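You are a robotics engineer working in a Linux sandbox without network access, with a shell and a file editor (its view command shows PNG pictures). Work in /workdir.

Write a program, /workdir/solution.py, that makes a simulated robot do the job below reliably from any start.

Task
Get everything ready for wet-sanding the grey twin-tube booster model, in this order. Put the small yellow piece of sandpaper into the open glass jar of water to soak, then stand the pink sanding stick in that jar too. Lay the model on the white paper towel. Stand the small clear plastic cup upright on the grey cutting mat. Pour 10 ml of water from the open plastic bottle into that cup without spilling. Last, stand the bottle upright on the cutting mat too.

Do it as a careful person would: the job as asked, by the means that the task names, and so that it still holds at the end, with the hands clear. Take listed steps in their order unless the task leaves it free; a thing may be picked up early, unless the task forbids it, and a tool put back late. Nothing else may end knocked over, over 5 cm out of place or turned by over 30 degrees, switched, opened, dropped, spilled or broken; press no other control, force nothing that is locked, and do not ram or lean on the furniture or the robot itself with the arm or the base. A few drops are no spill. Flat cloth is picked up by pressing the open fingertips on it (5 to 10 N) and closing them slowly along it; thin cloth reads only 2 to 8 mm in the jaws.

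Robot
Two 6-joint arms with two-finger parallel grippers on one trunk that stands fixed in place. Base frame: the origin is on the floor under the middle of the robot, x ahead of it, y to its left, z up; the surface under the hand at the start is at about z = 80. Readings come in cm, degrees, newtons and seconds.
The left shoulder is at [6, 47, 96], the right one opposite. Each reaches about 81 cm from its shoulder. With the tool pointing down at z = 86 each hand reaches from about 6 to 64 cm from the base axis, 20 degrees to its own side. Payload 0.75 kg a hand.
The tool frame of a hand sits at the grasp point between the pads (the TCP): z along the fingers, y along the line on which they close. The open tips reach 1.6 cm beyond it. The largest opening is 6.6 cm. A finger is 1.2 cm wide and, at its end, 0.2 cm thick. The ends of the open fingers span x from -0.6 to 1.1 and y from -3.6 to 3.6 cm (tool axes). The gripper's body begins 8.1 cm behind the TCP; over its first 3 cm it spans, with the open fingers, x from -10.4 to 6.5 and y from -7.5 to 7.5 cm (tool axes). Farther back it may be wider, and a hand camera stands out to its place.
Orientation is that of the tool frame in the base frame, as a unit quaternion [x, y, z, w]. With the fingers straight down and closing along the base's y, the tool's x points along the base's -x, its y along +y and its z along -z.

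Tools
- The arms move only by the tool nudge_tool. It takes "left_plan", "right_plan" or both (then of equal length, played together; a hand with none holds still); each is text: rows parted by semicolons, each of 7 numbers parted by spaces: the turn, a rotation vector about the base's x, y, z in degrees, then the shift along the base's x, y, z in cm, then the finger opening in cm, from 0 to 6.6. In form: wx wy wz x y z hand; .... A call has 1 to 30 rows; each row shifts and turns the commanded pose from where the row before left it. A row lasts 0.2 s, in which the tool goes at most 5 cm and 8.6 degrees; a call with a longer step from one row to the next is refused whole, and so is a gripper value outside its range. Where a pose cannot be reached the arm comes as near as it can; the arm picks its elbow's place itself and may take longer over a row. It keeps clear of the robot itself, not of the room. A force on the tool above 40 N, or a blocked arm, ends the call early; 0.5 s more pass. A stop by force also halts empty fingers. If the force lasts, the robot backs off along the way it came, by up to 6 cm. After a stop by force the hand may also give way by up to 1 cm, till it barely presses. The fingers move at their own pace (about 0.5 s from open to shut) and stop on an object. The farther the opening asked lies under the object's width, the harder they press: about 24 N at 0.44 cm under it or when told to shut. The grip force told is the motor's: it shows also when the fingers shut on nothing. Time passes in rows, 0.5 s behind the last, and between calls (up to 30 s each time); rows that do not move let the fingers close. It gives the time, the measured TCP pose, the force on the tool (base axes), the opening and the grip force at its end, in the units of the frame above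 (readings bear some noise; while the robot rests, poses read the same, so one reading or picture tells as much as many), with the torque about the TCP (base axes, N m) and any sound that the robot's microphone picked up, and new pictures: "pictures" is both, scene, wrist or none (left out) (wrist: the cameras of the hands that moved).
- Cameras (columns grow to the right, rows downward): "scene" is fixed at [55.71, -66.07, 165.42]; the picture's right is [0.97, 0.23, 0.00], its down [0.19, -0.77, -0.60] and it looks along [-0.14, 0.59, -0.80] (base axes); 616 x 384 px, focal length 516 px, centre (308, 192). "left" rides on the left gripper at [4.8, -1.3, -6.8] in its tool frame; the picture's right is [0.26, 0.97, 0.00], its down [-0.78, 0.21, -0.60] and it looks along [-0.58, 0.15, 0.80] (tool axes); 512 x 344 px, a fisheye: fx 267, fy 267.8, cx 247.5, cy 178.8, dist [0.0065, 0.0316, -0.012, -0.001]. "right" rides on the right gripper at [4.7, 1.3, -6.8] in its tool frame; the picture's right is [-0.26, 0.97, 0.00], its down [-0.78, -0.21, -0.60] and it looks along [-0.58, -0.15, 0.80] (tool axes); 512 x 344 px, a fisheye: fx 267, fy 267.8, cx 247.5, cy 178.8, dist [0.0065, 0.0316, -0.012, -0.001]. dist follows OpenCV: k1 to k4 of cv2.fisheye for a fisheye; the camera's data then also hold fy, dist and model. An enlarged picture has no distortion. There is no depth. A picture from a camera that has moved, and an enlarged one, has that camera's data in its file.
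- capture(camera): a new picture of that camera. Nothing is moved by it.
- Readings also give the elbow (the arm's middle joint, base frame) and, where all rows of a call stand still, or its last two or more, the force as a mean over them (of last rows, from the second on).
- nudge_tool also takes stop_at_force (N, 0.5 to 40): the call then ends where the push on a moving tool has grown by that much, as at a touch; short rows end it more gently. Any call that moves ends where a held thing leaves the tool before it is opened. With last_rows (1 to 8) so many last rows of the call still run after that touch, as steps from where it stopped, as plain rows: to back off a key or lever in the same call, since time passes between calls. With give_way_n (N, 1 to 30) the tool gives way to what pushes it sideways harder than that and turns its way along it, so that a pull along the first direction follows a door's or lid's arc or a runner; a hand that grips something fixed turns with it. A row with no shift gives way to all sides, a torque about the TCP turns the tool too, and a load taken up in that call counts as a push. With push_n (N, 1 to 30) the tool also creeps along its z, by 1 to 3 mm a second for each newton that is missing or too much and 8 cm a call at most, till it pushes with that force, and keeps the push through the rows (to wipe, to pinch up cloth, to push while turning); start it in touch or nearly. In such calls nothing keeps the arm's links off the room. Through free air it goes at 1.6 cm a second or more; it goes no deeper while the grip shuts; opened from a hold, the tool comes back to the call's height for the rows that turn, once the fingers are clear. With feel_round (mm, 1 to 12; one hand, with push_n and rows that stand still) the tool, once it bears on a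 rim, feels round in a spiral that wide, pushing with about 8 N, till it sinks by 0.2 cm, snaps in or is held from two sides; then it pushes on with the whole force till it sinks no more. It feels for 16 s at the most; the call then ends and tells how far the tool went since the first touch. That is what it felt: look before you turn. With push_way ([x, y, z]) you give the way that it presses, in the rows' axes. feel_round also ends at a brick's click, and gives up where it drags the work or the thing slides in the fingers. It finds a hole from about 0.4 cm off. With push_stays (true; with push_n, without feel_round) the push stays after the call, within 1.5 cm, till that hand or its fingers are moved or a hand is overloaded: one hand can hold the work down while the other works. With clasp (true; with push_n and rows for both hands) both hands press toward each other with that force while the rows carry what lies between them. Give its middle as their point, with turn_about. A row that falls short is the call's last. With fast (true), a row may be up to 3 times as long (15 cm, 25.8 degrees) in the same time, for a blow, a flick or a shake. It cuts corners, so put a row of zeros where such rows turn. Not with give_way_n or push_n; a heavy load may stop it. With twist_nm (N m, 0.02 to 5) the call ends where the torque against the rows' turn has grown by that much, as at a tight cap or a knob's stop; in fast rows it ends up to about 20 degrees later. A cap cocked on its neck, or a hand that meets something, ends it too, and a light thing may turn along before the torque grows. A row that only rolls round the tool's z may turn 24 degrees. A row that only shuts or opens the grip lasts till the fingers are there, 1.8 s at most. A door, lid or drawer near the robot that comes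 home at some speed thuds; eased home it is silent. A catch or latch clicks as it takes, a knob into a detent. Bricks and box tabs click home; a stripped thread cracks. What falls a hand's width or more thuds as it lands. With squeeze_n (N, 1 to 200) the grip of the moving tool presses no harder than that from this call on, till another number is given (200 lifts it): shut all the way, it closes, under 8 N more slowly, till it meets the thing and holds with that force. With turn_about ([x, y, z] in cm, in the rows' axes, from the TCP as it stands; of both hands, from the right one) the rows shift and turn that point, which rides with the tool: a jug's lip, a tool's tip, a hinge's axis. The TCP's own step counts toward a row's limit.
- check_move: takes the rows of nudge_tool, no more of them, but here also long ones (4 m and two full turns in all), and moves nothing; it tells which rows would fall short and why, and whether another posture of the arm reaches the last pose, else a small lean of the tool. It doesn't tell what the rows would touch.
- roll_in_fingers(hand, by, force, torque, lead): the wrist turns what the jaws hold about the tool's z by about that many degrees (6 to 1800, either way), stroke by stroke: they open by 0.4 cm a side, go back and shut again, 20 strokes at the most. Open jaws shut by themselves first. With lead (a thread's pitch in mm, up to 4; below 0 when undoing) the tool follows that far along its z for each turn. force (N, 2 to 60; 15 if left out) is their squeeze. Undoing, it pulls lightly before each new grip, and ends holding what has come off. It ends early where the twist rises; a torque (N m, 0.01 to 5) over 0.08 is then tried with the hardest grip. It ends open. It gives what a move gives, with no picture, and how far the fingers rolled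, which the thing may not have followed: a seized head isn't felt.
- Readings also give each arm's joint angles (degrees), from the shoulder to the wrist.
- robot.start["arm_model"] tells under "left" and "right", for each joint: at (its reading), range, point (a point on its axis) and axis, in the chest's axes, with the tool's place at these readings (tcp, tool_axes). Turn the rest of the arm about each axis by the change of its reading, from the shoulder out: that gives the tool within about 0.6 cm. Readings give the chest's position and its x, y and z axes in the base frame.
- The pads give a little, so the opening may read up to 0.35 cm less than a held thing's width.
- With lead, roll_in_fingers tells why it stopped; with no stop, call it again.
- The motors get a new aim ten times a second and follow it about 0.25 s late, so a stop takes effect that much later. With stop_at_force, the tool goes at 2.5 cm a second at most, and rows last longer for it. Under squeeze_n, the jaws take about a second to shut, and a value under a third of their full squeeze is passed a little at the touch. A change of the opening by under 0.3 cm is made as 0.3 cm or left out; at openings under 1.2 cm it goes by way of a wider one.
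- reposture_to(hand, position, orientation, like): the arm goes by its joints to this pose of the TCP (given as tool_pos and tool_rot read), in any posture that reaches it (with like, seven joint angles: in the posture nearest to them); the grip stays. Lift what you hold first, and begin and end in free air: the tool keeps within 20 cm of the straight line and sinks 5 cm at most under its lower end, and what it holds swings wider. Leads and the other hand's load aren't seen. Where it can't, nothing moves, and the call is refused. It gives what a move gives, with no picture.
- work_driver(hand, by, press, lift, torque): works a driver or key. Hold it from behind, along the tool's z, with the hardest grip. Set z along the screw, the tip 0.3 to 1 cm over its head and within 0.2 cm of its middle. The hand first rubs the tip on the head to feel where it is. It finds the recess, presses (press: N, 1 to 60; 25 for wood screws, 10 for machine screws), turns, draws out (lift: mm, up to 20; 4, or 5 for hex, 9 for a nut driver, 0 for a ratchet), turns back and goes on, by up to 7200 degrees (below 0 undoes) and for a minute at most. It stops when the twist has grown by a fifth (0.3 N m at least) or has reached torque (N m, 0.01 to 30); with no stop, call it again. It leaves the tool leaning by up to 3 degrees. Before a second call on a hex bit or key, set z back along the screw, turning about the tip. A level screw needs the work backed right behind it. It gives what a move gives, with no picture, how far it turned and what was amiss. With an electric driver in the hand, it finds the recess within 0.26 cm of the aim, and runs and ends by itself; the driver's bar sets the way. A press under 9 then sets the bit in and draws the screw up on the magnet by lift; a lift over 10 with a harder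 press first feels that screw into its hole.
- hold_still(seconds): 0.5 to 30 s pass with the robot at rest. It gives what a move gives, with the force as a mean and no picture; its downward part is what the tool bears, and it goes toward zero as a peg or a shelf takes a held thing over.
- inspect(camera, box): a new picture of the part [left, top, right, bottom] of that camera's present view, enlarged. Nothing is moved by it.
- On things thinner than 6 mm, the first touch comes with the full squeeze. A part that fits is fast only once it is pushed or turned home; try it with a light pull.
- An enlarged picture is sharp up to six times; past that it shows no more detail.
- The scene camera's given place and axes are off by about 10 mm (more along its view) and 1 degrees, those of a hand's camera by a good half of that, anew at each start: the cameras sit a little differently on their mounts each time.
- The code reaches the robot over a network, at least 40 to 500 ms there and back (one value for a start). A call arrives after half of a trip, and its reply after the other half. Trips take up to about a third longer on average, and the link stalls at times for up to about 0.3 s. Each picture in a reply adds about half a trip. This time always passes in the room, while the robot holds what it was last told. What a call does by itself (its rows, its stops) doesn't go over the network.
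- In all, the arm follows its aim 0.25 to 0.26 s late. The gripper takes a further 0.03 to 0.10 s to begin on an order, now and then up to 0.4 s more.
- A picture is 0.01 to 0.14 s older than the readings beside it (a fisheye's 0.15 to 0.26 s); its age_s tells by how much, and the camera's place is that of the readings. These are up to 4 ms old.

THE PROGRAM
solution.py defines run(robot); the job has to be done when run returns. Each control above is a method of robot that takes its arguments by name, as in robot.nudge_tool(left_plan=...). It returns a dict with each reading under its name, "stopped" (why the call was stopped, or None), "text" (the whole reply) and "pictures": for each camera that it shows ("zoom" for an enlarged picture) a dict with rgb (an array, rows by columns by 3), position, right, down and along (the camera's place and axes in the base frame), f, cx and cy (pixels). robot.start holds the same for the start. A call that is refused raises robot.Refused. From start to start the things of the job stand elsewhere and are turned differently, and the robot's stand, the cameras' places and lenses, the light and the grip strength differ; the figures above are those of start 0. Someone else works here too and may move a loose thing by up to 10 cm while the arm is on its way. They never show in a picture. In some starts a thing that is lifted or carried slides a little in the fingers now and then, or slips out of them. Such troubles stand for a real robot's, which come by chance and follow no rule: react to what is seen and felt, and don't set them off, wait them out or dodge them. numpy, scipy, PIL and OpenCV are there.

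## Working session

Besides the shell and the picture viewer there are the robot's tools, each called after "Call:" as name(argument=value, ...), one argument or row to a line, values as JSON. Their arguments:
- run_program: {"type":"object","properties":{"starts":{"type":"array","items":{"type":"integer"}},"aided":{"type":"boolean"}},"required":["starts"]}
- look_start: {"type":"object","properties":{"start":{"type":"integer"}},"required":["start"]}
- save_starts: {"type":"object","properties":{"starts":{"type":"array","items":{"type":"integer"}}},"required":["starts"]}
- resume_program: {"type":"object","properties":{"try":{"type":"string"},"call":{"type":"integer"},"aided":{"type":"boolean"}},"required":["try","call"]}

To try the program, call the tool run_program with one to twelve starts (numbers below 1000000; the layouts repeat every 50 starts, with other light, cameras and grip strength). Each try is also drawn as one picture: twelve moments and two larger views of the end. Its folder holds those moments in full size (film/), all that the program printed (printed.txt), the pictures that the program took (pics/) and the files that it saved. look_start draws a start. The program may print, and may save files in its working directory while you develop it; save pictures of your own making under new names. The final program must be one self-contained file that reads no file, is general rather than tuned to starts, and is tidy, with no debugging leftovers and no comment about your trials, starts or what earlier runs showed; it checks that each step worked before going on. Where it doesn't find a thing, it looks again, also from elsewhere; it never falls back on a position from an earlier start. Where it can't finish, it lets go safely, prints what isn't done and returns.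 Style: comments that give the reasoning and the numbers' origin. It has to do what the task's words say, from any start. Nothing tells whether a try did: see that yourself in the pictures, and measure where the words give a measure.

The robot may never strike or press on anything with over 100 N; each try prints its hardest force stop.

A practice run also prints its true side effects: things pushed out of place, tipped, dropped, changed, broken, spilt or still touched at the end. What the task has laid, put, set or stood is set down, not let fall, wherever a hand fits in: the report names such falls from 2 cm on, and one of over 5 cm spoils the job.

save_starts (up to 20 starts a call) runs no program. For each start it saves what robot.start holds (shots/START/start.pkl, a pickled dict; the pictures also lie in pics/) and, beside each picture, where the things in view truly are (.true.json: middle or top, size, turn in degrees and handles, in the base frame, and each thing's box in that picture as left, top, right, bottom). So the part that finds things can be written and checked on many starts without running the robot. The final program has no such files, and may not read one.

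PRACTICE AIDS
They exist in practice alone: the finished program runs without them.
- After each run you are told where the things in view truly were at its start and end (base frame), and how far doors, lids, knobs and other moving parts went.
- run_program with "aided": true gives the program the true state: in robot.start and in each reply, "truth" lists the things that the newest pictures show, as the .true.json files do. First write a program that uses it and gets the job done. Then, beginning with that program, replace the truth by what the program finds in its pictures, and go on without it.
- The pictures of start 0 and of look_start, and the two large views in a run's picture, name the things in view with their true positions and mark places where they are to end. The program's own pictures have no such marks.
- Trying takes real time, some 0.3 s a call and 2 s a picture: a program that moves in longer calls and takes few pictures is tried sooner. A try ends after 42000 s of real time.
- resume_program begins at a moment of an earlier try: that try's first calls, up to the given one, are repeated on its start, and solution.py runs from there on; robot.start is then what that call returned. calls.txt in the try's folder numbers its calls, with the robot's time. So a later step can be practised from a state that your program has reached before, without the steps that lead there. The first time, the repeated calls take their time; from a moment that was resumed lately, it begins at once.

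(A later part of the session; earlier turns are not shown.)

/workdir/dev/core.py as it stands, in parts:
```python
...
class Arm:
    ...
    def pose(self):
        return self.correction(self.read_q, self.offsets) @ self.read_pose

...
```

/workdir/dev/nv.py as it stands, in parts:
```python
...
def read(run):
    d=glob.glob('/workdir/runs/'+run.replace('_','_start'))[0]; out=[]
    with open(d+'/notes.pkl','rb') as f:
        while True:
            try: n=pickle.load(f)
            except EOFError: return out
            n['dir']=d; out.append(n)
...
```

View /workdir/dev/m.png

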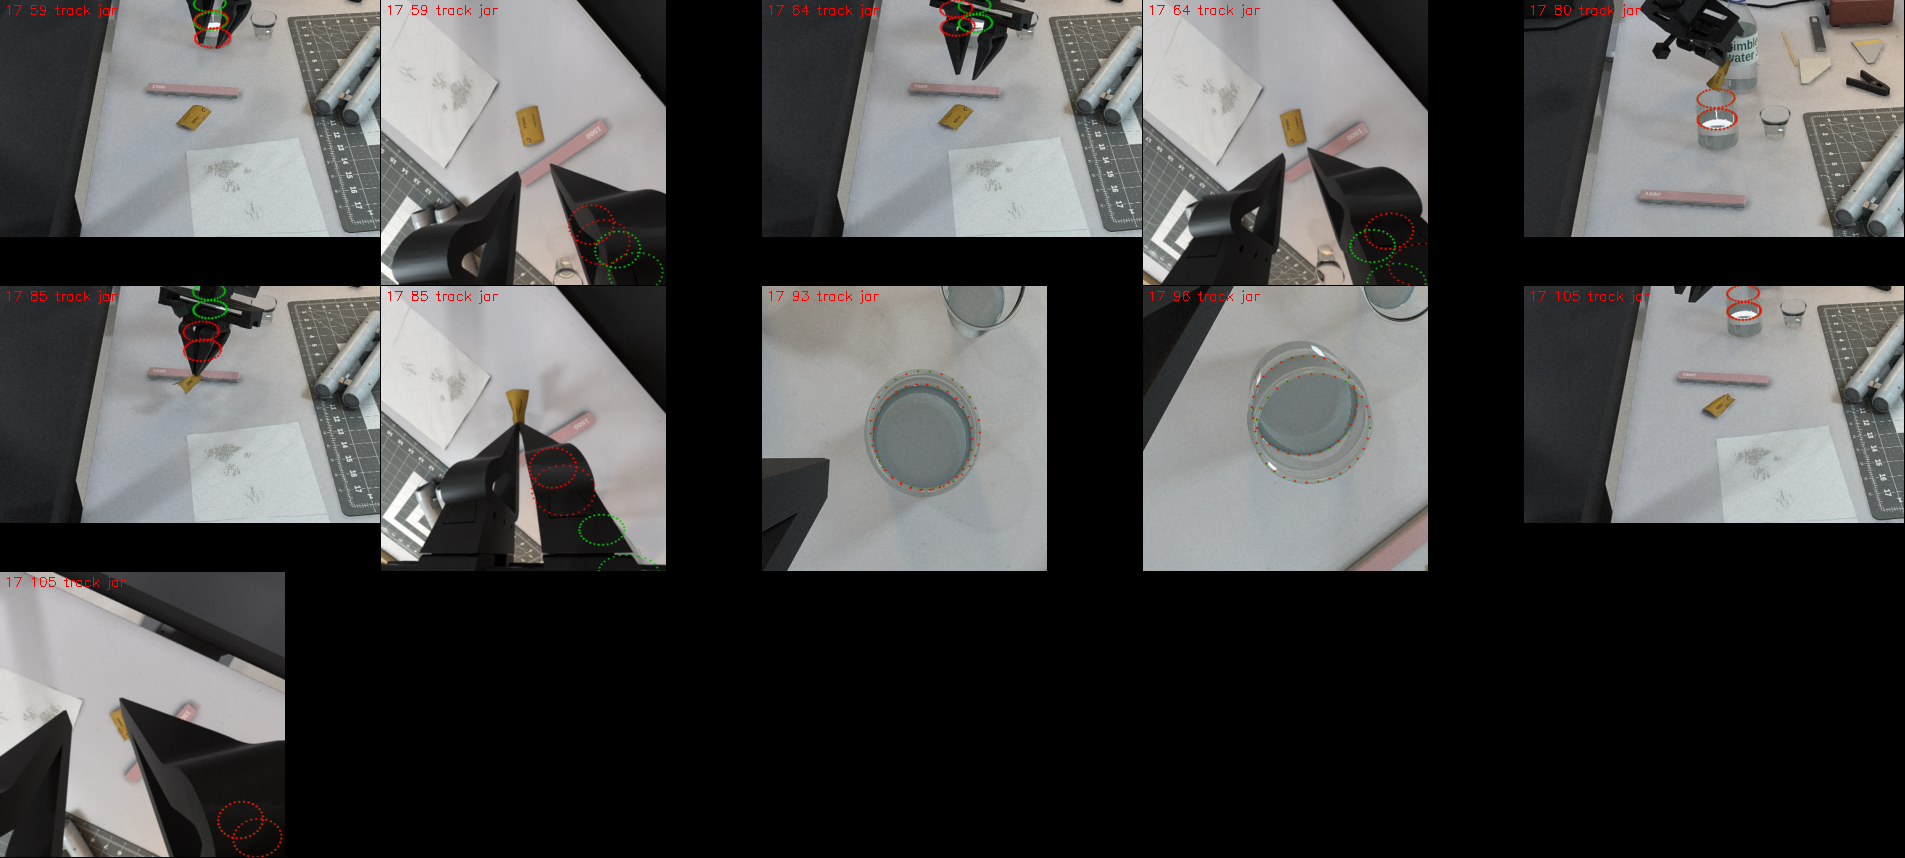

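```bash
cd /workdir/dev; python3 nv.py 021_17 "name=='sandpaper' and tag=='own' and call>100" 5 380; grep -E '# (at|width|own name=sandp)' ../runs/021_start17/log.txt | tail -22 | cut -c1-150;  awk '$1 ~ /^[0-9]+$/ {t=substr($5,2)+0; if (t>40) print}' ../runs/021_start1/log.txt | cut -c1-170 | head -30; grep neck ../runs/021_start*/log.txt | sed 's/.*start//' | cut -c1-200
```

```text
9
    # width name=sandpaper width=0.13 side=right
    # width name=sandpaper width=0.13 side=right
    # own name=sandpaper thing=[ 32.83 -16.52  80.  ]-124 stayed=[ 32.88 -16.4   80.  ]-124/0.45
    # own name=sandpaper thing=[ 32.8  -16.55  80.  ]-122 stayed=[ 32.76 -16.5   80.  ]-125/0.64
    # own name=sandpaper thing=[ 32.46 -16.28  80.  ]-140 stayed=[ 32.21 -16.05  80.  ]-135/0.60
    # at name=sandpaper miss=[0.18 0.06 0.17] thing=[ 32.21 -16.05  80.  ]-135
    # width name=sandpaper width=0.29 side=right
    # width name=sandpaper width=0.15 side=right
    # width name=sandpaper width=0.15 side=right
    # width name=sandpaper width=0.15 side=right
    # own name=sandpaper thing=[ 33.13 -16.68  80.  ]-150 stayed=[ 32.69 -16.68  80.  ]-160/0.28
    # own name=sandpaper thing=[ 33.13 -16.69  80.  ]-150 stayed=[ 32.99 -16.64  80.  ]-161/0.39
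    # own name=sandpaper thing=[ 33.13 -16.71  80.  ]-152 stayed=[ 32.86 -16.59  80.  ]-161/0.41
    # at name=sandpaper miss=[-0.07  0.2   0.11] thing=[ 32.86 -16.59  80.  ]-161
    # width name=sandpaper width=0.00 side=right
    # width name=sandpaper width=0.00 side=right
    # own name=sandpaper thing=[ 34.63 -15.22  80.  ]92 stayed=[ 34.63 -15.51  80.  ]90/0.33
    # own name=sandpaper thing=[ 34.63 -15.    80.  ]94 stayed=[ 34.67 -15.33  80.  ]91/0.36
    # own name=sandpaper thing=[ 34.6  -15.04  80.  ]96 stayed=[ 34.63 -15.41  80.  ]94/0.35
    # at name=sandpaper miss=[ 0.02 -0.08  0.11] thing=[ 34.63 -15.41  80.  ]94
    # width name=sandpaper width=0.00 side=right
    # width name=sandpaper width=0.00 side=right
79 162.1 real 395 +87.6 nudge_tool  right rows 4 pos [44.61, -23.74, 86.26] F [-2.5, -0.4, -1.3] w 1.24  
118 221.7 real 622 +98.6 nudge_tool  right rows 14 pos [45.18, -24.58, 89.87] F [2.0, 0.9, 6.0] w 1.60  
119 223.9 real 735 +113.0 nudge_tool  right rows 4 pos [45.18, -24.57, 89.86] F [-3.6, -4.6, -2.0] w 3.60  
120 226.1 real 832 +96.4 nudge_tool  right rows 7 pos [42.14, -20.83, 94.7] F [0.7, -0.3, -7.9] w 3.60  
123 232.0 real 1049 +192.0 nudge_tool  right rows 21 pos [55.58, -18.6, 101.65] F [-16.8, -8.2, -3.0] w 3.92  
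128 236.7 real 1192 +51.9 nudge_tool  right rows 5 pos [55.58, -18.16, 91.24] F [3.3, 0.2, 6.7] w 3.92  
133 241.2 real 1298 +41.4 nudge_tool  right rows 4 pos [57.1, -16.27, 87.55] F [-15.5, -8.7, 2.2] w 3.92  
145 255.1 real 1600 +49.7 nudge_tool  right rows 6 pos [59.11, -13.44, 82.67] F [-17.7, -9.7, 2.3] w 2.96  
148 263.4 real 1763 +108.6 nudge_tool  right rows 23 pos [49.3, -27.06, 98.3] F [18.0, 6.2, -0.4] w 2.96  
149 268.7 real 1868 +105.0 nudge_tool  right rows 22 pos [38.83, -42.06, 86.91] F [2.7, -0.3, 6.2] w 2.96  
156 277.3 real 2051 +52.6 nudge_tool  right rows 4 pos [38.96, -41.83, 82.58] F [3.6, -1.7, -1.2] w 3.84  
157 279.4 real 2095 +44.1 nudge_tool  right rows 7 pos [39.33, -45.32, 88.82] F [1.0, 0.2, -9.9] w 3.84  
160 286.4 real 2234 +123.7 nudge_tool  right rows 20 pos [41.74, -39.74, 95.84] F [1.5, -0.6, 6.6] w 6.56  
164 291.9 real 2349 +80.5 nudge_tool  right rows 10 pos [42.09, -39.38, 94.92] F [0.8, -0.1, 7.9] w 6.56  
167 296.8 real 2451 +75.4 nudge_tool  right rows 7 pos [42.85, -39.4, 94.9] F [0.9, 1.0, 6.6] w 6.56  
170 301.8 real 2552 +75.4 nudge_tool  right rows 7 pos [42.51, -39.5, 95.01] F [2.0, -0.2, 6.9] w 6.56  
173 308.4 real 2675 +96.1 nudge_tool  right rows 17 pos [39.31, -33.34, 92.33] F [1.0, 0.7, 6.7] w 6.56  
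177 315.6 real 2810 +106.0 nudge_tool  right rows 17 pos [42.34, -39.47, 94.88] F [-0.3, 1.8, 6.6] w 6.56  
180 321.5 real 2925 +88.4 nudge_tool  right rows 7 pos [42.43, -39.77, 94.97] F [0.3, 1.4, 5.7] w 6.56  
183 327.1 real 3039 +87.8 nudge_tool  right rows 7 pos [42.58, -39.78, 95.35] F [-0.1, 1.0, 6.1] w 6.56  
186 335.4 real 3203 +137.6 nudge_tool  right rows 27 pos [17.61, -33.11, 115.95] F [3.0, 5.9, 7.0] w 6.56  
196 345.9 real 3419 +138.7 nudge_tool  right rows 18 pos [54.47, -25.77, 99.98] F [0.8, 3.7, 6.1] w 6.56  
199 353.7 real 3576 +128.6 nudge_tool  right rows 12 pos [65.78, -25.51, 100.62] F [26.6, 15.8, 4.3] w 6.56  
202 359.6 real 3691 +87.4 nudge_tool  right rows 2 pos [65.9, -25.56, 99.89] F [1.0, 1.8, 6.1] w 6.56  
205 367.8 real 3847 +132.9 nudge_tool  right rows 27 pos [17.96, -33.11, 115.82] F [3.7, 6.7, 7.2] w 6.56  
206 373.6 real 3962 +114.1 nudge_tool  left rows 22 pos [42.86, 12.51, 101.39] F [-11.2, 14.6, -3.7] w 6.60  
209 379.5 real 4080 +93.5 nudge_tool  left rows 19 pos [17.56, 32.73, 116.15] F [3.3, -6.9, 7.3] w 6.60  
210 384.0 real 4171 +90.0 nudge_tool  right rows 16 pos [34.99, -37.82, 101.39] F [1.0, 1.3, 5.5] w 6.56  
213 388.9 real 4268 +71.5 nudge_tool  right rows 11 pos [33.16, -13.74, 101.45] F [1.8, 0.0, 6.6] w 6.56  
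216 393.6 real 4362 +68.3 nudge_tool  right rows 10 pos [53.25, -15.98, 100.78] F [1.6, 1.8, 6.3] w 6.56  
1/log.txt:    # neck thing=[44.06 -3.59 84.54] moved=[44.06 -3.59 84.54]/0.35 best=[-0.2   0.02] lack=33.30 clear=0.09 tilt=44.71
10/log.txt:    # neck thing=[43.21 -1.13 84.76] moved=[43.23 -1.24 84.76]/0.81 best=[ 0.02 -0.11] lack=16.38 clear=0.57 tilt=44.68
11/log.txt:    # neck thing=[ 59.74 -19.61  84.53] moved=[ 59.94 -19.72  84.53]/0.71 best=[ 0.2  -0.11] lack=18.67 clear=0.65 tilt=44.74
2/log.txt:    # neck thing=[ 53.37 -20.93  84.64] moved=[ 53.35 -21.08  84.64]/0.88 best=[-0.02 -0.15] lack=15.59 clear=0.72 tilt=44.37
27/log.txt:    # neck thing=[60.42 15.99 84.9 ] moved=[60.84 16.99 84.9 ]/0.88 best=[0.42 1.  ] lack=18.83 clear=0.83 tilt=44.58
4/log.txt:    # neck thing=[ 63.93 -17.34  84.84] moved=[ 63.82 -16.96  84.84]/0.63 best=[-0.11  0.38] lack=16.42 clear=0.83 tilt=44.65
5/log.txt:    # neck thing=[44.59 -4.79 84.41] moved=[44.57 -4.68 84.41]/0.82 best=[-0.02  0.11] lack=15.05 clear=0.56 tilt=44.91
8/log.txt:    # neck thing=[57.7  -7.22 84.54] moved=[57.9  -7.33 84.54]/0.61 best=[ 0.2  -0.11] lack=22.74 clear=0.72 tilt=44.54
```

View /workdir/dev/m.png

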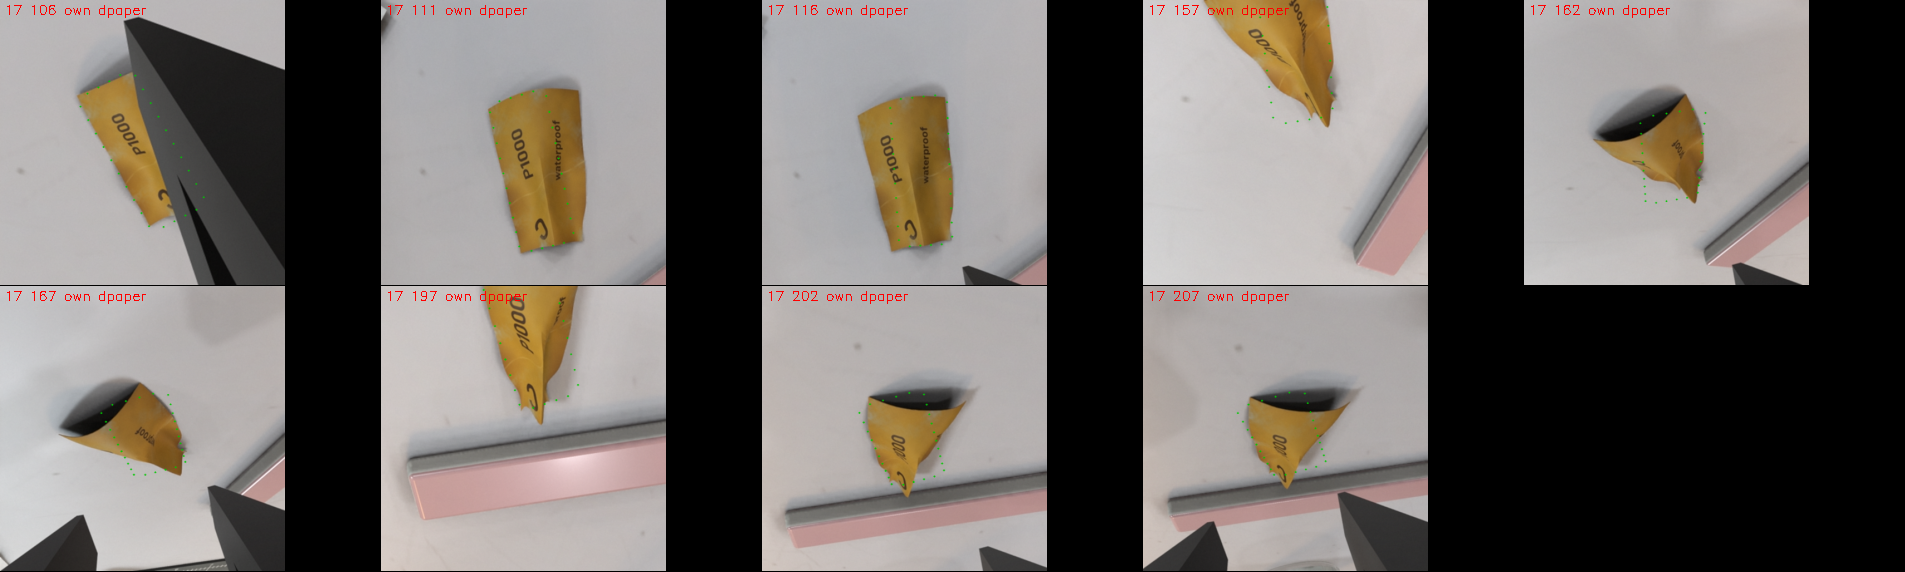

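```bash
cd /workdir/runs; echo ---6; grep -E '#|>>|left the' 021_start6/log.txt | grep -v 'track name=jar' | grep -v 'track name=bottle.*/0.[0-3]. moved' | awk '/step name=model/{p=1} p' | cut -c1-190 | head -75
```

```text
---6
    # step name=model mat=[ 67.41 -20.08  80.16]
    # track name=model thing=[ 60.36 -15.48  80.2 ]54 stayed=[ 60.43 -15.55  80.2 ]54/0.89 moved=[ 60.39 -15.59  80.2 ]54/0.89
    # own name=model thing=[ 60.43 -15.55  80.2 ]54 stayed=[ 60.51 -15.52  80.2 ]54/0.64
    # track name=model thing=[ 60.51 -15.52  80.2 ]54 stayed=[ 60.36 -15.66  80.2 ]54/0.94 moved=[ 60.39 -15.63  80.2 ]54/0.95
    # own name=model thing=[ 60.36 -15.66  80.2 ]54 stayed=[ 60.42 -15.6   80.2 ]54/0.56
    # track name=model thing=[ 60.42 -15.6   80.2 ]54 stayed=[ 60.42 -15.53  80.2 ]55/0.82 moved=[ 60.39 -15.55  80.2 ]54/0.82
    # own name=model thing=[ 60.42 -15.53  80.2 ]55 stayed=[ 60.58 -15.3   80.2 ]54/0.44
    # at name=model miss=[ 0.07  0.02 -0.02] thing=[ 60.58 -15.3   80.2 ]54
    # width name=model width=2.94 side=right
    # width name=model width=2.94 side=right
152 233.3 real 518 +4.4 nudge_tool  right rows 23 pos [58.6, -13.74, 93.95] F [-6.7, -3.6, -1.9] w 0.00 stopped in row 9 (right hand): the held thing left the tool; the commanded pose is now
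  >> trying again, as the right arm was stopped: stopped in row 9 (right hand): the held thing left the tool; the commanded pose is now the measured one
    # track name=model thing=[ 60.54 -15.52  80.  ]54 stayed=[ 60.45 -16.2   80.2 ]53/0.23 moved=[ 57.16 -14.21  80.2 ]47/0.56
  >> the model is 3.6 cm from where it was taken to be
    # survey name=model moved=[ 57.21 -14.31  80.2 ]46/0.77
    # track name=model thing=[ 57.21 -14.31  80.2 ]46 stayed=[ 57.29 -14.24  80.2 ]47/0.84 moved=[ 57.26 -14.27  80.2 ]47/0.83
    # own name=model thing=[ 57.29 -14.24  80.2 ]47 stayed=[ 57.3  -14.31  80.2 ]46/0.61
    # track name=model thing=[ 57.3  -14.31  80.2 ]46 stayed=[ 57.23 -14.3   80.2 ]46/0.89 moved=[ 57.29 -14.28  80.2 ]46/0.90
    # own name=model thing=[ 57.23 -14.3   80.2 ]46 stayed=[ 57.3 -14.3  80.2]46/0.60
    # track name=model thing=[ 57.3 -14.3  80.2]46 stayed=[ 57.3 -14.3  80.2]46/0.75 moved=[ 57.27 -14.29  80.2 ]46/0.76
    # own name=model thing=[ 57.3 -14.3  80.2]46 stayed=[ 57.58 -13.98  80.2 ]46/0.50
    # at name=model miss=[-0.11 -0.12 -0.08] thing=[ 57.58 -13.98  80.2 ]46
    # width name=model width=2.96 side=right
185 279.0 real 597 +3.9 nudge_tool  right rows 6 pos [56.08, -11.91, 88.76] F [-13.1, -9.0, -3.4] w 0.00 stopped in row 6 (right hand): the held thing left the tool; the commanded pose is no
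  >> trying again, as the right arm was stopped: stopped in row 6 (right hand): the held thing left the tool; the commanded pose is now the measured one
    # track name=model thing=[ 58.05 -13.83  80.  ]46 stayed=[ 57.69 -14.2   80.2 ]44/0.23 moved=[ 56.76 -12.89  80.2 ]50/0.59
  >> the model is 1.6 cm from where it was taken to be
    # survey name=model moved=[ 56.82 -12.99  80.2 ]49/0.80
    # track name=model thing=[ 56.82 -12.99  80.2 ]49 stayed=[ 56.97 -12.91  80.2 ]49/0.88 moved=[ 56.92 -12.89  80.2 ]49/0.87
    # own name=model thing=[ 56.97 -12.91  80.2 ]49 stayed=[ 57.  -12.9  80.2]49/0.66
    # track name=model thing=[ 57.  -12.9  80.2]49 stayed=[ 56.92 -12.9   80.2 ]49/0.87 moved=[ 56.95 -12.87  80.2 ]49/0.87
    # own name=model thing=[ 56.92 -12.9   80.2 ]49 stayed=[ 57.02 -12.92  80.2 ]49/0.57
    # track name=model thing=[ 57.02 -12.92  80.2 ]49 stayed=[ 56.95 -12.92  80.2 ]49/0.77 moved=[ 56.94 -12.96  80.2 ]49/0.77
    # own name=model thing=[ 56.95 -12.92  80.2 ]49 stayed=[ 56.94 -12.96  80.2 ]49/0.53
    # at name=model miss=[-0.03 -0.08  0.15] thing=[ 56.94 -12.96  80.2 ]49
    # width name=model width=2.96 side=right
    # width name=model width=2.96 side=right
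    # width name=model width=2.96 side=right
    # track name=paper towel thing=[ 41.16 -41.92  80.  ]-87 stayed=[ 41.09 -42.01  80.  ]-86/0.59 moved=[ 41.07 -41.98  80.  ]-86/0.57
    # own name=paper towel thing=[ 41.09 -42.01  80.  ]-86 stayed=[ 41.2  -41.36  80.  ]-85/0.14
    # down name=model miss=[ 0.08 -0.08  0.07]
    # track name=model thing=[ 41.09 -42.01  80.1 ]-86 stayed=[ 41.31 -42.23  80.  ]-86/0.55 moved=[ 41.   -42.81  80.  ]-87/0.58
  >> done: model onto the towel
    # step name=cup mat=[ 67.41 -20.08  80.16]
    # track name=bottle thing=[42.22 -4.58 80.  ] stayed=[42.22 -4.58 80.  ]/0.82 moved=[42.22 -4.58 80.  ]/0.82
    # track name=cup thing=[45.92  7.58 80.  ] stayed=[45.99  7.51 80.  ]/0.71 moved=[45.99  7.51 80.  ]/0.71
    # own name=cup thing=[45.99  7.51 80.  ] stayed=[45.99  7.51 80.  ]/0.00
    # track name=bottle thing=[42.22 -4.58 80.  ] stayed=[42.22 -4.58 80.  ]/1.04 moved=[42.22 -4.58 80.  ]/1.04
    # track name=cup thing=[45.99  7.51 80.  ] stayed=[45.84  7.58 80.  ]/0.82 moved=[45.84  7.58 80.  ]/0.82
    # own name=cup thing=[45.84  7.58 80.  ] stayed=[45.8   7.57 80.  ]/0.65
    # track name=bottle thing=[42.22 -4.58 80.  ] stayed=[42.22 -4.58 80.  ]/0.85 moved=[42.19 -4.6  80.  ]/0.85
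    # track name=cup thing=[45.8   7.57 80.  ] stayed=[45.87  7.65 80.  ]/0.68 moved=[45.87  7.65 80.  ]/0.68
    # own name=cup thing=[45.87  7.65 80.  ] stayed=[45.8   7.58 80.  ]/0.50
    # at name=cup miss=[-0.06 -0.07  0.08] thing=[45.8   7.58 80.  ]
    # width name=cup width=4.01 side=left
    # width name=cup width=4.01 side=left
    # width name=cup width=4.01 side=left
    # track name=bottle thing=[42.22 -4.58 80.  ] stayed=[42.22 -4.58 80.  ]/0.81 moved=[42.22 -4.58 80.  ]/0.81
    # down name=cup miss=[0.04 0.13 0.05]
    # track name=bottle thing=[42.22 -4.58 80.  ] stayed=[42.22 -4.58 80.  ]/0.82 moved=[42.22 -4.58 80.  ]/0.82
    # track name=cup thing=[54.29 -2.18 80.16] stayed=[54.44 -1.95 80.2 ]/0.69 moved=[54.44 -1.98 80.2 ]/0.69
  >> done: cup onto the mat
    # step name=bottle mat=[ 67.41 -20.08  80.16]
    # track name=bottle thing=[42.22 -4.58 80.  ] stayed=[42.22 -4.58 80.  ]/0.80 moved=[42.22 -4.58 80.  ]/0.80
    # own name=bottle thing=[42.22 -4.58 80.  ] stayed=[42.22 -4.58 80.  ]/0.00
    # track name=bottle thing=[42.22 -4.58 80.  ] stayed=[42.15 -4.66 80.  ]/0.88 moved=[42.15 -4.66 80.  ]/0.88
    # own name=bottle thing=[42.15 -4.66 80.  ] stayed=[42.23 -5.02 80.  ]/0.63
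    # track name=bottle thing=[42.23 -5.02 80.  ] stayed=[42.16 -4.65 80.  ]/1.00 moved=[42.15 -4.67 80.  ]/1.00
    # own name=bottle thing=[42.16 -4.65 80.  ] stayed=[42.2  -4.91 80.  ]/0.71
    # at name=bottle miss=[ 0.15 -0.02  0.09] thing=[42.2  -4.91 80.  ]
    # width name=bottle width=5.19 side=left
    # width name=bottle width=5.19 side=left
    # gauge name=bottle thing=[41.97 -4.87 83.66] best=[-0.24 -7.18] before=0.07 moved=[42.14 -5.8  83.4 ]/0.64
    # width name=bottle width=5.19 side=left
    # gauge name=bottle thing=[59.72  4.56 82.24] best=[ 0.78 10.86] before=0.10 moved=[59.3   5.75 83.25]/0.35
```

```bash
cd /workdir/runs; for s in 4 27 10; do echo ---$s; grep -E '#|>>|left the' 021_start$s/log.txt | grep -v 'track name=jar' | awk '/step name=cup/{p=1} p' | grep -E 'bottle|>>' | cut -c5-190 | head -34; done
```

```text
---4
# track name=bottle thing=[44.08 12.15 80.  ] stayed=[44.01 12.53 80.  ]/0.67 moved=[44.01 12.57 80.  ]/0.67
# track name=bottle thing=[44.08 12.15 80.  ] stayed=[44.15 11.93 80.  ]/0.63 moved=[43.86 22.62 80.  ]/0.86
 the bottle is 10.5 cm from where it was taken to be
# track name=bottle thing=[43.86 22.62 80.  ] stayed=[43.86 22.62 80.  ]/0.00 moved=[44.16 12.19 80.  ]/0.63
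# track name=bottle thing=[43.86 22.62 80.  ] stayed=[43.86 22.62 80.  ]/0.00 moved=[44.08 11.97 80.  ]/0.62
# track name=bottle thing=[43.86 22.62 80.  ] stayed=[43.86 22.62 80.  ]/0.00 moved=[44.08 11.97 80.  ]/0.62
# track name=bottle thing=[43.86 22.62 80.  ] stayed=[43.86 22.62 80.  ]/0.00 moved=[41.08 26.82 80.  ]/0.08
# track name=bottle thing=[43.86 22.62 80.  ] stayed=[43.33 23.5  80.  ]/0.03 moved=[43.46  8.22 80.  ]/0.39
 done: cup onto the mat
# step name=bottle mat=[ 67.3  -20.23  80.1 ]
# track name=bottle thing=[43.86 22.62 80.  ] stayed=[44.16 23.37 80.  ]/0.03 moved=[44.08 12.12 80.  ]/0.80
 the bottle is 10.5 cm from where it was taken to be
# own name=bottle thing=[44.08 12.12 80.  ] stayed=[44.08 12.12 80.  ]/0.00
# track name=bottle thing=[44.08 12.12 80.  ] stayed=[44.08 12.12 80.  ]/0.81 moved=[44.08 12.12 80.  ]/0.81
# own name=bottle thing=[44.08 12.12 80.  ] stayed=[44.08 12.12 80.  ]/0.00
# track name=bottle thing=[44.08 12.12 80.  ] stayed=[44.08 12.19 80.  ]/1.00 moved=[44.08 12.19 80.  ]/1.00
# own name=bottle thing=[44.08 12.19 80.  ] stayed=[44.01 12.19 80.  ]/0.71
# track name=bottle thing=[44.01 12.19 80.  ] stayed=[44.08 12.19 80.  ]/1.01 moved=[44.08 12.19 80.  ]/1.01
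# own name=bottle thing=[44.08 12.19 80.  ] stayed=[44.05 12.19 80.  ]/0.73
# at name=bottle miss=[ 0.01 -0.05 -0.09] thing=[44.05 12.19 80.  ]
# width name=bottle width=5.42 side=left
# width name=bottle width=5.39 side=left
# gauge name=bottle thing=[43.83 12.63 83.51] best=[-0.07 -0.5 ] before=0.93 moved=[43.9  12.63 83.43]/0.94
# width name=bottle width=5.39 side=left
# gauge name=bottle thing=[31.86  1.65 83.92] best=[-0.07 -1.05] before=0.86 moved=[32.    1.57 83.84]/0.92
# down name=bottle miss=[-0.03 -0.11 -0.02]
# track name=bottle thing=[31.77  1.51 80.  ] stayed=[31.77  1.36 80.  ]/0.46 moved=[31.77  1.36 80.  ]/0.46
# own name=bottle thing=[31.77  1.36 80.  ] stayed=[31.77  1.36 80.  ]/0.00
# track name=bottle thing=[31.77  1.36 80.  ] stayed=[31.69  1.35 80.  ]/0.78 moved=[31.69  1.35 80.  ]/0.78
# own name=bottle thing=[31.69  1.35 80.  ] stayed=[31.62  0.45 80.  ]/0.60
# track name=bottle thing=[31.62  0.45 80.  ] stayed=[31.7   1.13 80.  ]/0.85 moved=[31.7   1.15 80.  ]/0.85
# own name=bottle thing=[31.7   1.13 80.  ] stayed=[31.63  0.72 80.  ]/0.73
# at name=bottle miss=[ 0.02 -0.    0.01] thing=[31.63  0.72 80.  ]
# width name=bottle width=5.58 side=right
---27
# track name=bottle thing=[38.65  3.35 80.  ] stayed=[38.65  3.35 80.  ]/0.82 moved=[38.63  3.63 80.  ]/0.28
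# track name=bottle thing=[38.65  3.35 80.  ] stayed=[38.65  3.35 80.  ]/0.84 moved=[42.23  4.35 80.  ]/0.30
# track name=bottle thing=[38.65  3.35 80.  ] stayed=[38.65  3.35 80.  ]/0.80 moved=[27.5 -4.8 80. ]/0.12
# track name=bottle thing=[38.65  3.35 80.  ] stayed=[38.95  2.82 80.  ]/0.02 moved=[42.15  8.28 80.  ]/0.15
# track name=bottle thing=[38.65  3.35 80.  ] stayed=[39.48  3.58 80.  ]/0.07 moved=[41.65  1.91 80.  ]/0.17
 done: cup onto the mat
# step name=bottle mat=[ 67.47 -14.53  80.17]
# track name=bottle thing=[38.65  3.35 80.  ] stayed=[38.65  3.35 80.  ]/0.78 moved=[38.65  3.35 80.  ]/0.78
# own name=bottle thing=[38.65  3.35 80.  ] stayed=[38.65  3.35 80.  ]/0.00
# track name=bottle thing=[38.65  3.35 80.  ] stayed=[38.65  3.35 80.  ]/1.00 moved=[38.65  3.35 80.  ]/1.00
# own name=bottle thing=[38.65  3.35 80.  ] stayed=[38.72  3.43 80.  ]/0.72
# track name=bottle thing=[38.72  3.43 80.  ] stayed=[38.65  3.36 80.  ]/0.99 moved=[38.65  3.36 80.  ]/0.99
# own name=bottle thing=[38.65  3.36 80.  ] stayed=[38.68  3.39 80.  ]/0.70
# at name=bottle miss=[ 0.01  0.02 -0.08] thing=[38.68  3.39 80.  ]
# width name=bottle width=5.33 side=left
# width name=bottle width=5.19 side=left
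# gauge name=bottle thing=[38.43  3.49 83.94] best=[ -3.08 -20.5 ] before=0.00 moved=[38.4  -0.1  81.33]/0.76
 trying again, as the bottle has slid too far down in the fingers
# width name=bottle width=5.19 side=left
# gauge name=bottle thing=[38.84  3.17 84.29] best=[-0.03  0.17] before=0.81 moved=[38.84  3.2  84.26]/0.83
# down name=bottle miss=[-0.15 -0.17  0.25]
# track name=bottle thing=[38.68  3.39 80.  ] stayed=[38.16  3.69 80.  ]/0.04 moved=[38.53  5.09 80.  ]/0.77
 the bottle is 1.7 cm from where it was taken to be
# survey name=bottle moved=[38.53  5.09 80.  ]/1.06
# track name=bottle thing=[38.53  5.09 80.  ] stayed=[38.75  5.09 80.  ]/0.05 moved=[44.6  10.16 80.  ]/0.26
# own name=bottle thing=[38.53  5.09 80.  ] stayed=[38.53  5.09 80.  ]/0.00
# track name=bottle thing=[38.53  5.09 80.  ] stayed=[38.53  5.09 80.  ]/0.99 moved=[38.53  5.09 80.  ]/0.99
# own name=bottle thing=[38.53  5.09 80.  ] stayed=[38.65  5.2  80.  ]/0.70
# track name=bottle thing=[38.65  5.2  80.  ] stayed=[38.58  5.13 80.  ]/1.00 moved=[38.58  5.13 80.  ]/1.00
# own name=bottle thing=[38.58  5.13 80.  ] stayed=[38.58  5.13 80.  ]/0.68
# at name=bottle miss=[-0.01  0.04 -0.1 ] thing=[38.58  5.13 80.  ]
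# width name=bottle width=5.38 side=left
# width name=bottle width=5.35 side=left
# gauge name=bottle thing=[38.38  5.39 83.76] best=[0. 0.] before=0.48 moved=[38.38  5.39 83.76]/0.48
---10
# track name=bottle thing=[41.65 22.65 80.  ] stayed=[41.65 22.65 80.  ]/0.80 moved=[41.65 22.65 80.  ]/0.80
# track name=bottle thing=[41.65 22.65 80.  ] stayed=[41.65 22.65 80.  ]/0.79 moved=[41.65 22.65 80.  ]/0.79
# track name=bottle thing=[41.65 22.65 80.  ] stayed=[41.65 22.65 80.  ]/0.78 moved=[41.65 22.65 80.  ]/0.78
# track name=bottle thing=[41.65 22.65 80.  ] stayed=[41.72 22.58 80.  ]/0.65 moved=[41.72 22.58 80.  ]/0.65
# track name=bottle thing=[41.65 22.65 80.  ] stayed=[41.65 22.65 80.  ]/0.75 moved=[41.65 22.65 80.  ]/0.75
 done: cup onto the mat
# step name=bottle mat=[ 68.24 -13.98  80.09]
# track name=bottle thing=[41.65 22.65 80.  ] stayed=[41.65 22.65 80.  ]/0.82 moved=[41.65 22.65 80.  ]/0.82
# own name=bottle thing=[41.65 22.65 80.  ] stayed=[41.65 22.65 80.  ]/0.00
# track name=bottle thing=[41.65 22.65 80.  ] stayed=[41.65 22.65 80.  ]/1.02 moved=[41.65 22.65 80.  ]/1.02
# own name=bottle thing=[41.65 22.65 80.  ] stayed=[41.58 22.58 80.  ]/0.72
# track name=bottle thing=[41.58 22.58 80.  ] stayed=[41.65 22.58 80.  ]/1.01 moved=[41.65 22.58 80.  ]/1.01
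# own name=bottle thing=[41.65 22.58 80.  ] stayed=[41.65 22.58 80.  ]/0.76
# at name=bottle miss=[ 0.12 -0.18  0.07] thing=[41.65 22.58 80.  ]
# width name=bottle width=5.33 side=left
# width name=bottle width=5.33 side=left
# gauge name=bottle thing=[41.25 22.96 83.36] best=[0.23 1.13] before=0.96 moved=[41.11 22.94 83.61]/1.02
# width name=bottle width=5.22 side=left
# gauge name=bottle thing=[48.02  0.44 81.85] best=[-0.34 -9.16] before=0.00 moved=[49.23  0.33 81.51]/1.36
# width name=bottle width=5.22 side=left
# gauge name=bottle thing=[47.57  1.25 82.49] best=[-0.08 -0.55] before=1.16 moved=[47.64  1.23 82.4 ]/1.20
 poured 10.0 ml
# width name=bottle width=5.20 side=left
# gauge name=bottle thing=[56.53 -2.58 83.89] best=[ 0.08 -0.55] before=0.81 moved=[56.59 -2.61 83.96]/0.89
# down name=bottle miss=[ 0.06 -0.11  0.2 ]
# track name=bottle thing=[56.41 -2.77 80.09] stayed=[57.45 -2.98 80.2 ]/0.15 moved=[54.68 -2.42 80.2 ]/0.95
 the bottle is 1.8 cm from where it was taken to be
 done: 10 ml into the cup, bottle onto the mat
```

```bash
cd /workdir/dev; cat > u9.py <<'E'
from nv import *
for s in (0,1,2,4,5,6,8,10,11,27):
    for n in read('021_%d'%s):
        if n['tag']=='gauge' and n['name']=='bottle':
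            t=n['truth']['water bottle']; m=n['moved'][0]; th=n['thing']
            print(s,n['call'],'assumed',th.middle,'tilt %.0f'%np.degrees(np.arccos(th.pose.R[2,2])),'fit',m.middle,'tilt %.0f ev %.2f/%.2f'%(np.degrees(np.arccos(m.pose.R[2,2])),n['moved'][1],n['before']),n['best'].round(1),'true',{k:v for k,v in t.items() if k in('centre','foot_top_z','tilt','tipped','up')})
print(t)
E
python3 u9.py; python3 nv.py 021_27,021_10,021_6 "name=='bottle' and tag=='gauge'" 6 320
```

```text
1 313 assumed [34.58 11.19 91.62] tilt 1 fit [34.61 11.21 91.71] tilt 2 ev 1.22/0.74 [0.1 1.8] true {'centre': [34.7, 11.3, 91.6], 'tilt': 0, 'foot_top_z': [83.5, 99.8]}
1 320 assumed [47.66 -6.77 90.42] tilt 0 fit [47.65 -6.77 90.42] tilt 0 ev 1.28/1.26 [ 0.  -0.5] true {'centre': [47.7, -6.8, 90.3], 'tilt': 2, 'foot_top_z': [82.0, 98.6]}
1 334 assumed [57.27 -5.29 92.14] tilt 1 fit [57.25 -5.3  92.05] tilt 1 ev 1.04/0.97 [-0.1 -1.1] true {'centre': [57.3, -5.3, 92.0], 'tilt': 3, 'foot_top_z': [83.7, 100.3]}
2 237 assumed [45.14 12.74 92.21] tilt 0 fit [45.14 12.74 92.21] tilt 1 ev 1.10/0.79 [0.  1.3] true {'centre': [45.6, 12.7, 92.3], 'tilt': 0, 'foot_top_z': [84.1, 100.5]}
2 246 assumed [45.26 12.49 91.54] tilt 0 fit [45.26 12.49 91.48] tilt 0 ev 1.12/1.12 [-0.1 -0.3] true {'centre': [45.7, 12.4, 91.5], 'tilt': 1, 'foot_top_z': [83.3, 99.7]}
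2 286 assumed [45.47 12.88 92.26] tilt 0 fit [45.47 12.87 92.44] tilt 2 ev 1.10/0.72 [0.2 1.7] true {'centre': [45.8, 12.9, 92.4], 'tilt': 0, 'foot_top_z': [84.2, 100.5]}
2 295 assumed [ 54.   -16.18  90.35] tilt 1 fit [ 54.   -16.18  90.26] tilt 1 ev 1.17/1.08 [-0.1  0. ] true {'centre': [54.2, -16.2, 90.1], 'tilt': 1, 'foot_top_z': [81.8, 98.3]}
2 309 assumed [ 61.8  -12.86  92.12] tilt 0 fit [ 61.8  -12.86  91.95] tilt 0 ev 1.11/0.96 [-0.2  0. ] true {'centre': [62.1, -12.9, 91.8], 'tilt': 2, 'foot_top_z': [83.5, 100.1]}
4 244 assumed [43.94 12.62 91.66] tilt 1 fit [43.94 12.62 91.58] tilt 0 ev 0.94/0.93 [-0.1 -0.5] true {'centre': [43.7, 12.8, 91.7], 'tilt': 1, 'foot_top_z': [83.5, 99.9]}
4 248 assumed [31.84  1.68 92.07] tilt 0 fit [31.85  1.67 91.99] tilt 1 ev 0.92/0.86 [-0.1 -1. ] true {'centre': [31.6, 1.7, 92.1], 'tilt': 0, 'foot_top_z': [83.9, 100.3]}
4 284 assumed [31.56  0.66 91.84] tilt 0 fit [31.56  0.73 91.9 ] tilt 4 ev 0.52/0.00 [0.  4.4] true {'centre': [31.3, 1.5, 91.8], 'tilt': 0, 'foot_top_z': [83.7, 100.0]}
4 290 assumed [ 60.68 -13.82  90.04] tilt 1 fit [ 60.69 -13.83  90.3 ] tilt 1 ev 0.74/0.49 [ 0.3 -0.5] true {'centre': [60.6, -12.8, 90.2], 'tilt': 4, 'foot_top_z': [81.8, 98.6]}
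4 303 assumed [ 55.76 -15.18  92.31] tilt 0 fit [ 55.76 -15.17  92.24] tilt 0 ev 1.06/0.96 [-0.1  0.5] true {'centre': [55.8, -14.2, 92.2], 'tilt': 4, 'foot_top_z': [83.8, 100.7]}
5 216 assumed [46.55 19.94 91.65] tilt 1 fit [46.56 19.94 91.65] tilt 2 ev 1.02/0.85 [0.  0.6] true {'centre': [46.4, 19.5, 91.6], 'tilt': 1, 'foot_top_z': [83.4, 99.8]}
5 222 assumed [48.18 -1.69 89.76] tilt 1 fit [48.18 -1.69 89.77] tilt 1 ev 1.28/1.27 [ 0.  -0.4] true {'centre': [47.7, -2.2, 89.8], 'tilt': 0, 'foot_top_z': [81.6, 98.0]}
5 235 assumed [56.32 -4.39 92.1 ] tilt 0 fit [56.32 -4.39 92.17] tilt 0 ev 1.08/1.06 [0.1 0. ] true {'centre': [55.8, -5.0, 92.1], 'tilt': 1, 'foot_top_z': [83.9, 100.3]}
6 300 assumed [41.99 -4.96 91.81] tilt 1 fit [41.98 -4.89 91.5 ] tilt 7 ev 0.64/0.07 [-0.2 -7.2] true {'centre': [41.9, -4.5, 91.8], 'tilt': 1, 'foot_top_z': [83.7, 100.0]}
6 304 assumed [59.77  4.54 90.39] tilt 0 fit [59.87  4.28 91.25] tilt 11 ev 0.35/0.10 [ 0.8 10.9] true {'centre': [59.5, 5.0, 90.6], 'tilt': 8, 'foot_top_z': [82.0, 99.2]}
6 316 assumed [42.11 -4.96 92.25] tilt 0 fit [42.11 -4.96 92.17] tilt 0 ev 0.70/0.63 [-0.1 -0. ] true {'centre': [42.0, -4.6, 92.6], 'tilt': 7, 'foot_top_z': [84.0, 101.1]}
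6 358 assumed [42.35 -3.69 91.95] tilt 0 fit [42.35 -3.69 92.12] tilt 1 ev 0.96/0.81 [0.2 0.5] true {'centre': [42.0, -3.5, 92.0], 'tilt': 0, 'foot_top_z': [83.8, 100.2]}
6 362 assumed [62.37 -0.48 91.49] tilt 1 fit [62.37 -0.48 91.14] tilt 1 ev 0.91/0.67 [-0.3 -1.8] true {'centre': [61.9, -0.2, 91.2], 'tilt': 0, 'foot_top_z': [83.1, 99.4]}
8 245 assumed [43.81 13.31 91.58] tilt 1 fit [43.81 13.31 91.66] tilt 2 ev 0.86/0.77 [0.1 1. ] true {'centre': [44.8, 12.7, 91.6], 'tilt': 0, 'foot_top_z': [83.4, 99.8]}
8 251 assumed [56.14 -2.5  90.59] tilt 0 fit [56.14 -2.49 90.83] tilt 1 ev 1.01/0.93 [0.2 1. ] true {'centre': [57.0, -3.2, 90.6], 'tilt': 0, 'foot_top_z': [82.4, 98.7]}
8 264 assumed [56.37 -2.8  92.22] tilt 0 fit [56.37 -2.8  92.15] tilt 1 ev 0.94/0.90 [-0.1  0.5] true {'centre': [57.2, -3.6, 92.2], 'tilt': 0, 'foot_top_z': [84.0, 100.3]}
10 222 assumed [41.33 22.92 91.51] tilt 1 fit [41.35 22.92 91.75] tilt 2 ev 1.02/0.96 [0.2 1.1] true {'centre': [40.9, 22.4, 91.5], 'tilt': 1, 'foot_top_z': [83.3, 99.7]}
10 228 assumed [48.08  0.29 90.  ] tilt 1 fit [48.    0.3  89.56] tilt 9 ev 1.36/0.00 [-0.3 -9.2] true {'centre': [46.6, -0.3, 89.5], 'tilt': 4, 'foot_top_z': [81.1, 97.9]}
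10 237 assumed [47.55  1.25 90.64] tilt 0 fit [47.54  1.25 90.55] tilt 1 ev 1.20/1.16 [-0.1 -0.5] true {'centre': [46.1, 0.8, 90.7], 'tilt': 5, 'foot_top_z': [82.2, 99.1]}
10 250 assumed [56.53 -2.6  92.04] tilt 0 fit [56.52 -2.6  92.11] tilt 1 ev 0.89/0.81 [ 0.1 -0.5] true {'centre': [55.0, -3.2, 92.1], 'tilt': 5, 'foot_top_z': [83.6, 100.6]}
11 239 assumed [37.91 -3.15 91.96] tilt 0 fit [37.94 -3.07 91.92] tilt 4 ev 0.52/0.16 [-0.1  4. ] true {'centre': [38.2, -2.5, 91.9], 'tilt': 0, 'foot_top_z': [83.8, 100.1]}
11 245 assumed [ 58.29 -15.08  90.18] tilt 1 fit [ 58.27 -15.12  90.33] tilt 1 ev 0.62/0.35 [ 0.2 -1.9] true {'centre': [58.6, -14.4, 90.2], 'tilt': 4, 'foot_top_z': [81.9, 98.6]}
11 259 assumed [ 58.65 -16.83  92.4 ] tilt 0 fit [ 58.61 -17.    94.95] tilt 3 ev 0.15/0.02 [ 2.6 -2.7] true {'centre': [58.9, -16.1, 92.3], 'tilt': 2, 'foot_top_z': [84.0, 100.6]}
27 246 assumed [38.45  3.44 92.09] tilt 0 fit [38.44  2.71 88.98] tilt 20 ev 0.76/0.00 [ -3.1 -20.5] true {'centre': [38.3, 3.3, 88.7], 'tilt': 14, 'foot_top_z': [79.8, 97.7]}
27 251 assumed [38.77  3.22 92.44] tilt 1 fit [38.77  3.23 92.41] tilt 0 ev 0.83/0.81 [-0.   0.2] true {'centre': [38.7, 3.8, 92.4], 'tilt': 6, 'foot_top_z': [83.9, 101.0]}
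27 286 assumed [38.41  5.28 91.91] tilt 1 fit [38.41  5.28 91.91] tilt 1 ev 0.48/0.48 [0. 0.] true {'centre': [38.3, 5.0, 91.9], 'tilt': 1, 'foot_top_z': [83.7, 100.1]}
27 291 assumed [57.83 12.01 90.47] tilt 0 fit [57.83 11.99 90.03] tilt 2 ev 0.85/0.70 [-0.4  2. ] true {'centre': [57.8, 11.8, 90.4], 'tilt': 0, 'foot_top_z': [82.2, 98.6]}
27 303 assumed [62.07  4.89 92.04] tilt 1 fit [62.06  4.9  91.97] tilt 2 ev 0.82/0.17 [-0.1 -2. ] true {'centre': [61.9, 4.9, 92.4], 'tilt': 3, 'foot_top_z': [84.0, 100.7]}
{'name': 'water bottle', 'centre': [61.9, 4.9, 92.4], 'size': [6.2, 6.2, 16.3], 'yaw': -55.0, 'tilt': 3, 'foot_top_z': [84.0, 100.7]}
25
```

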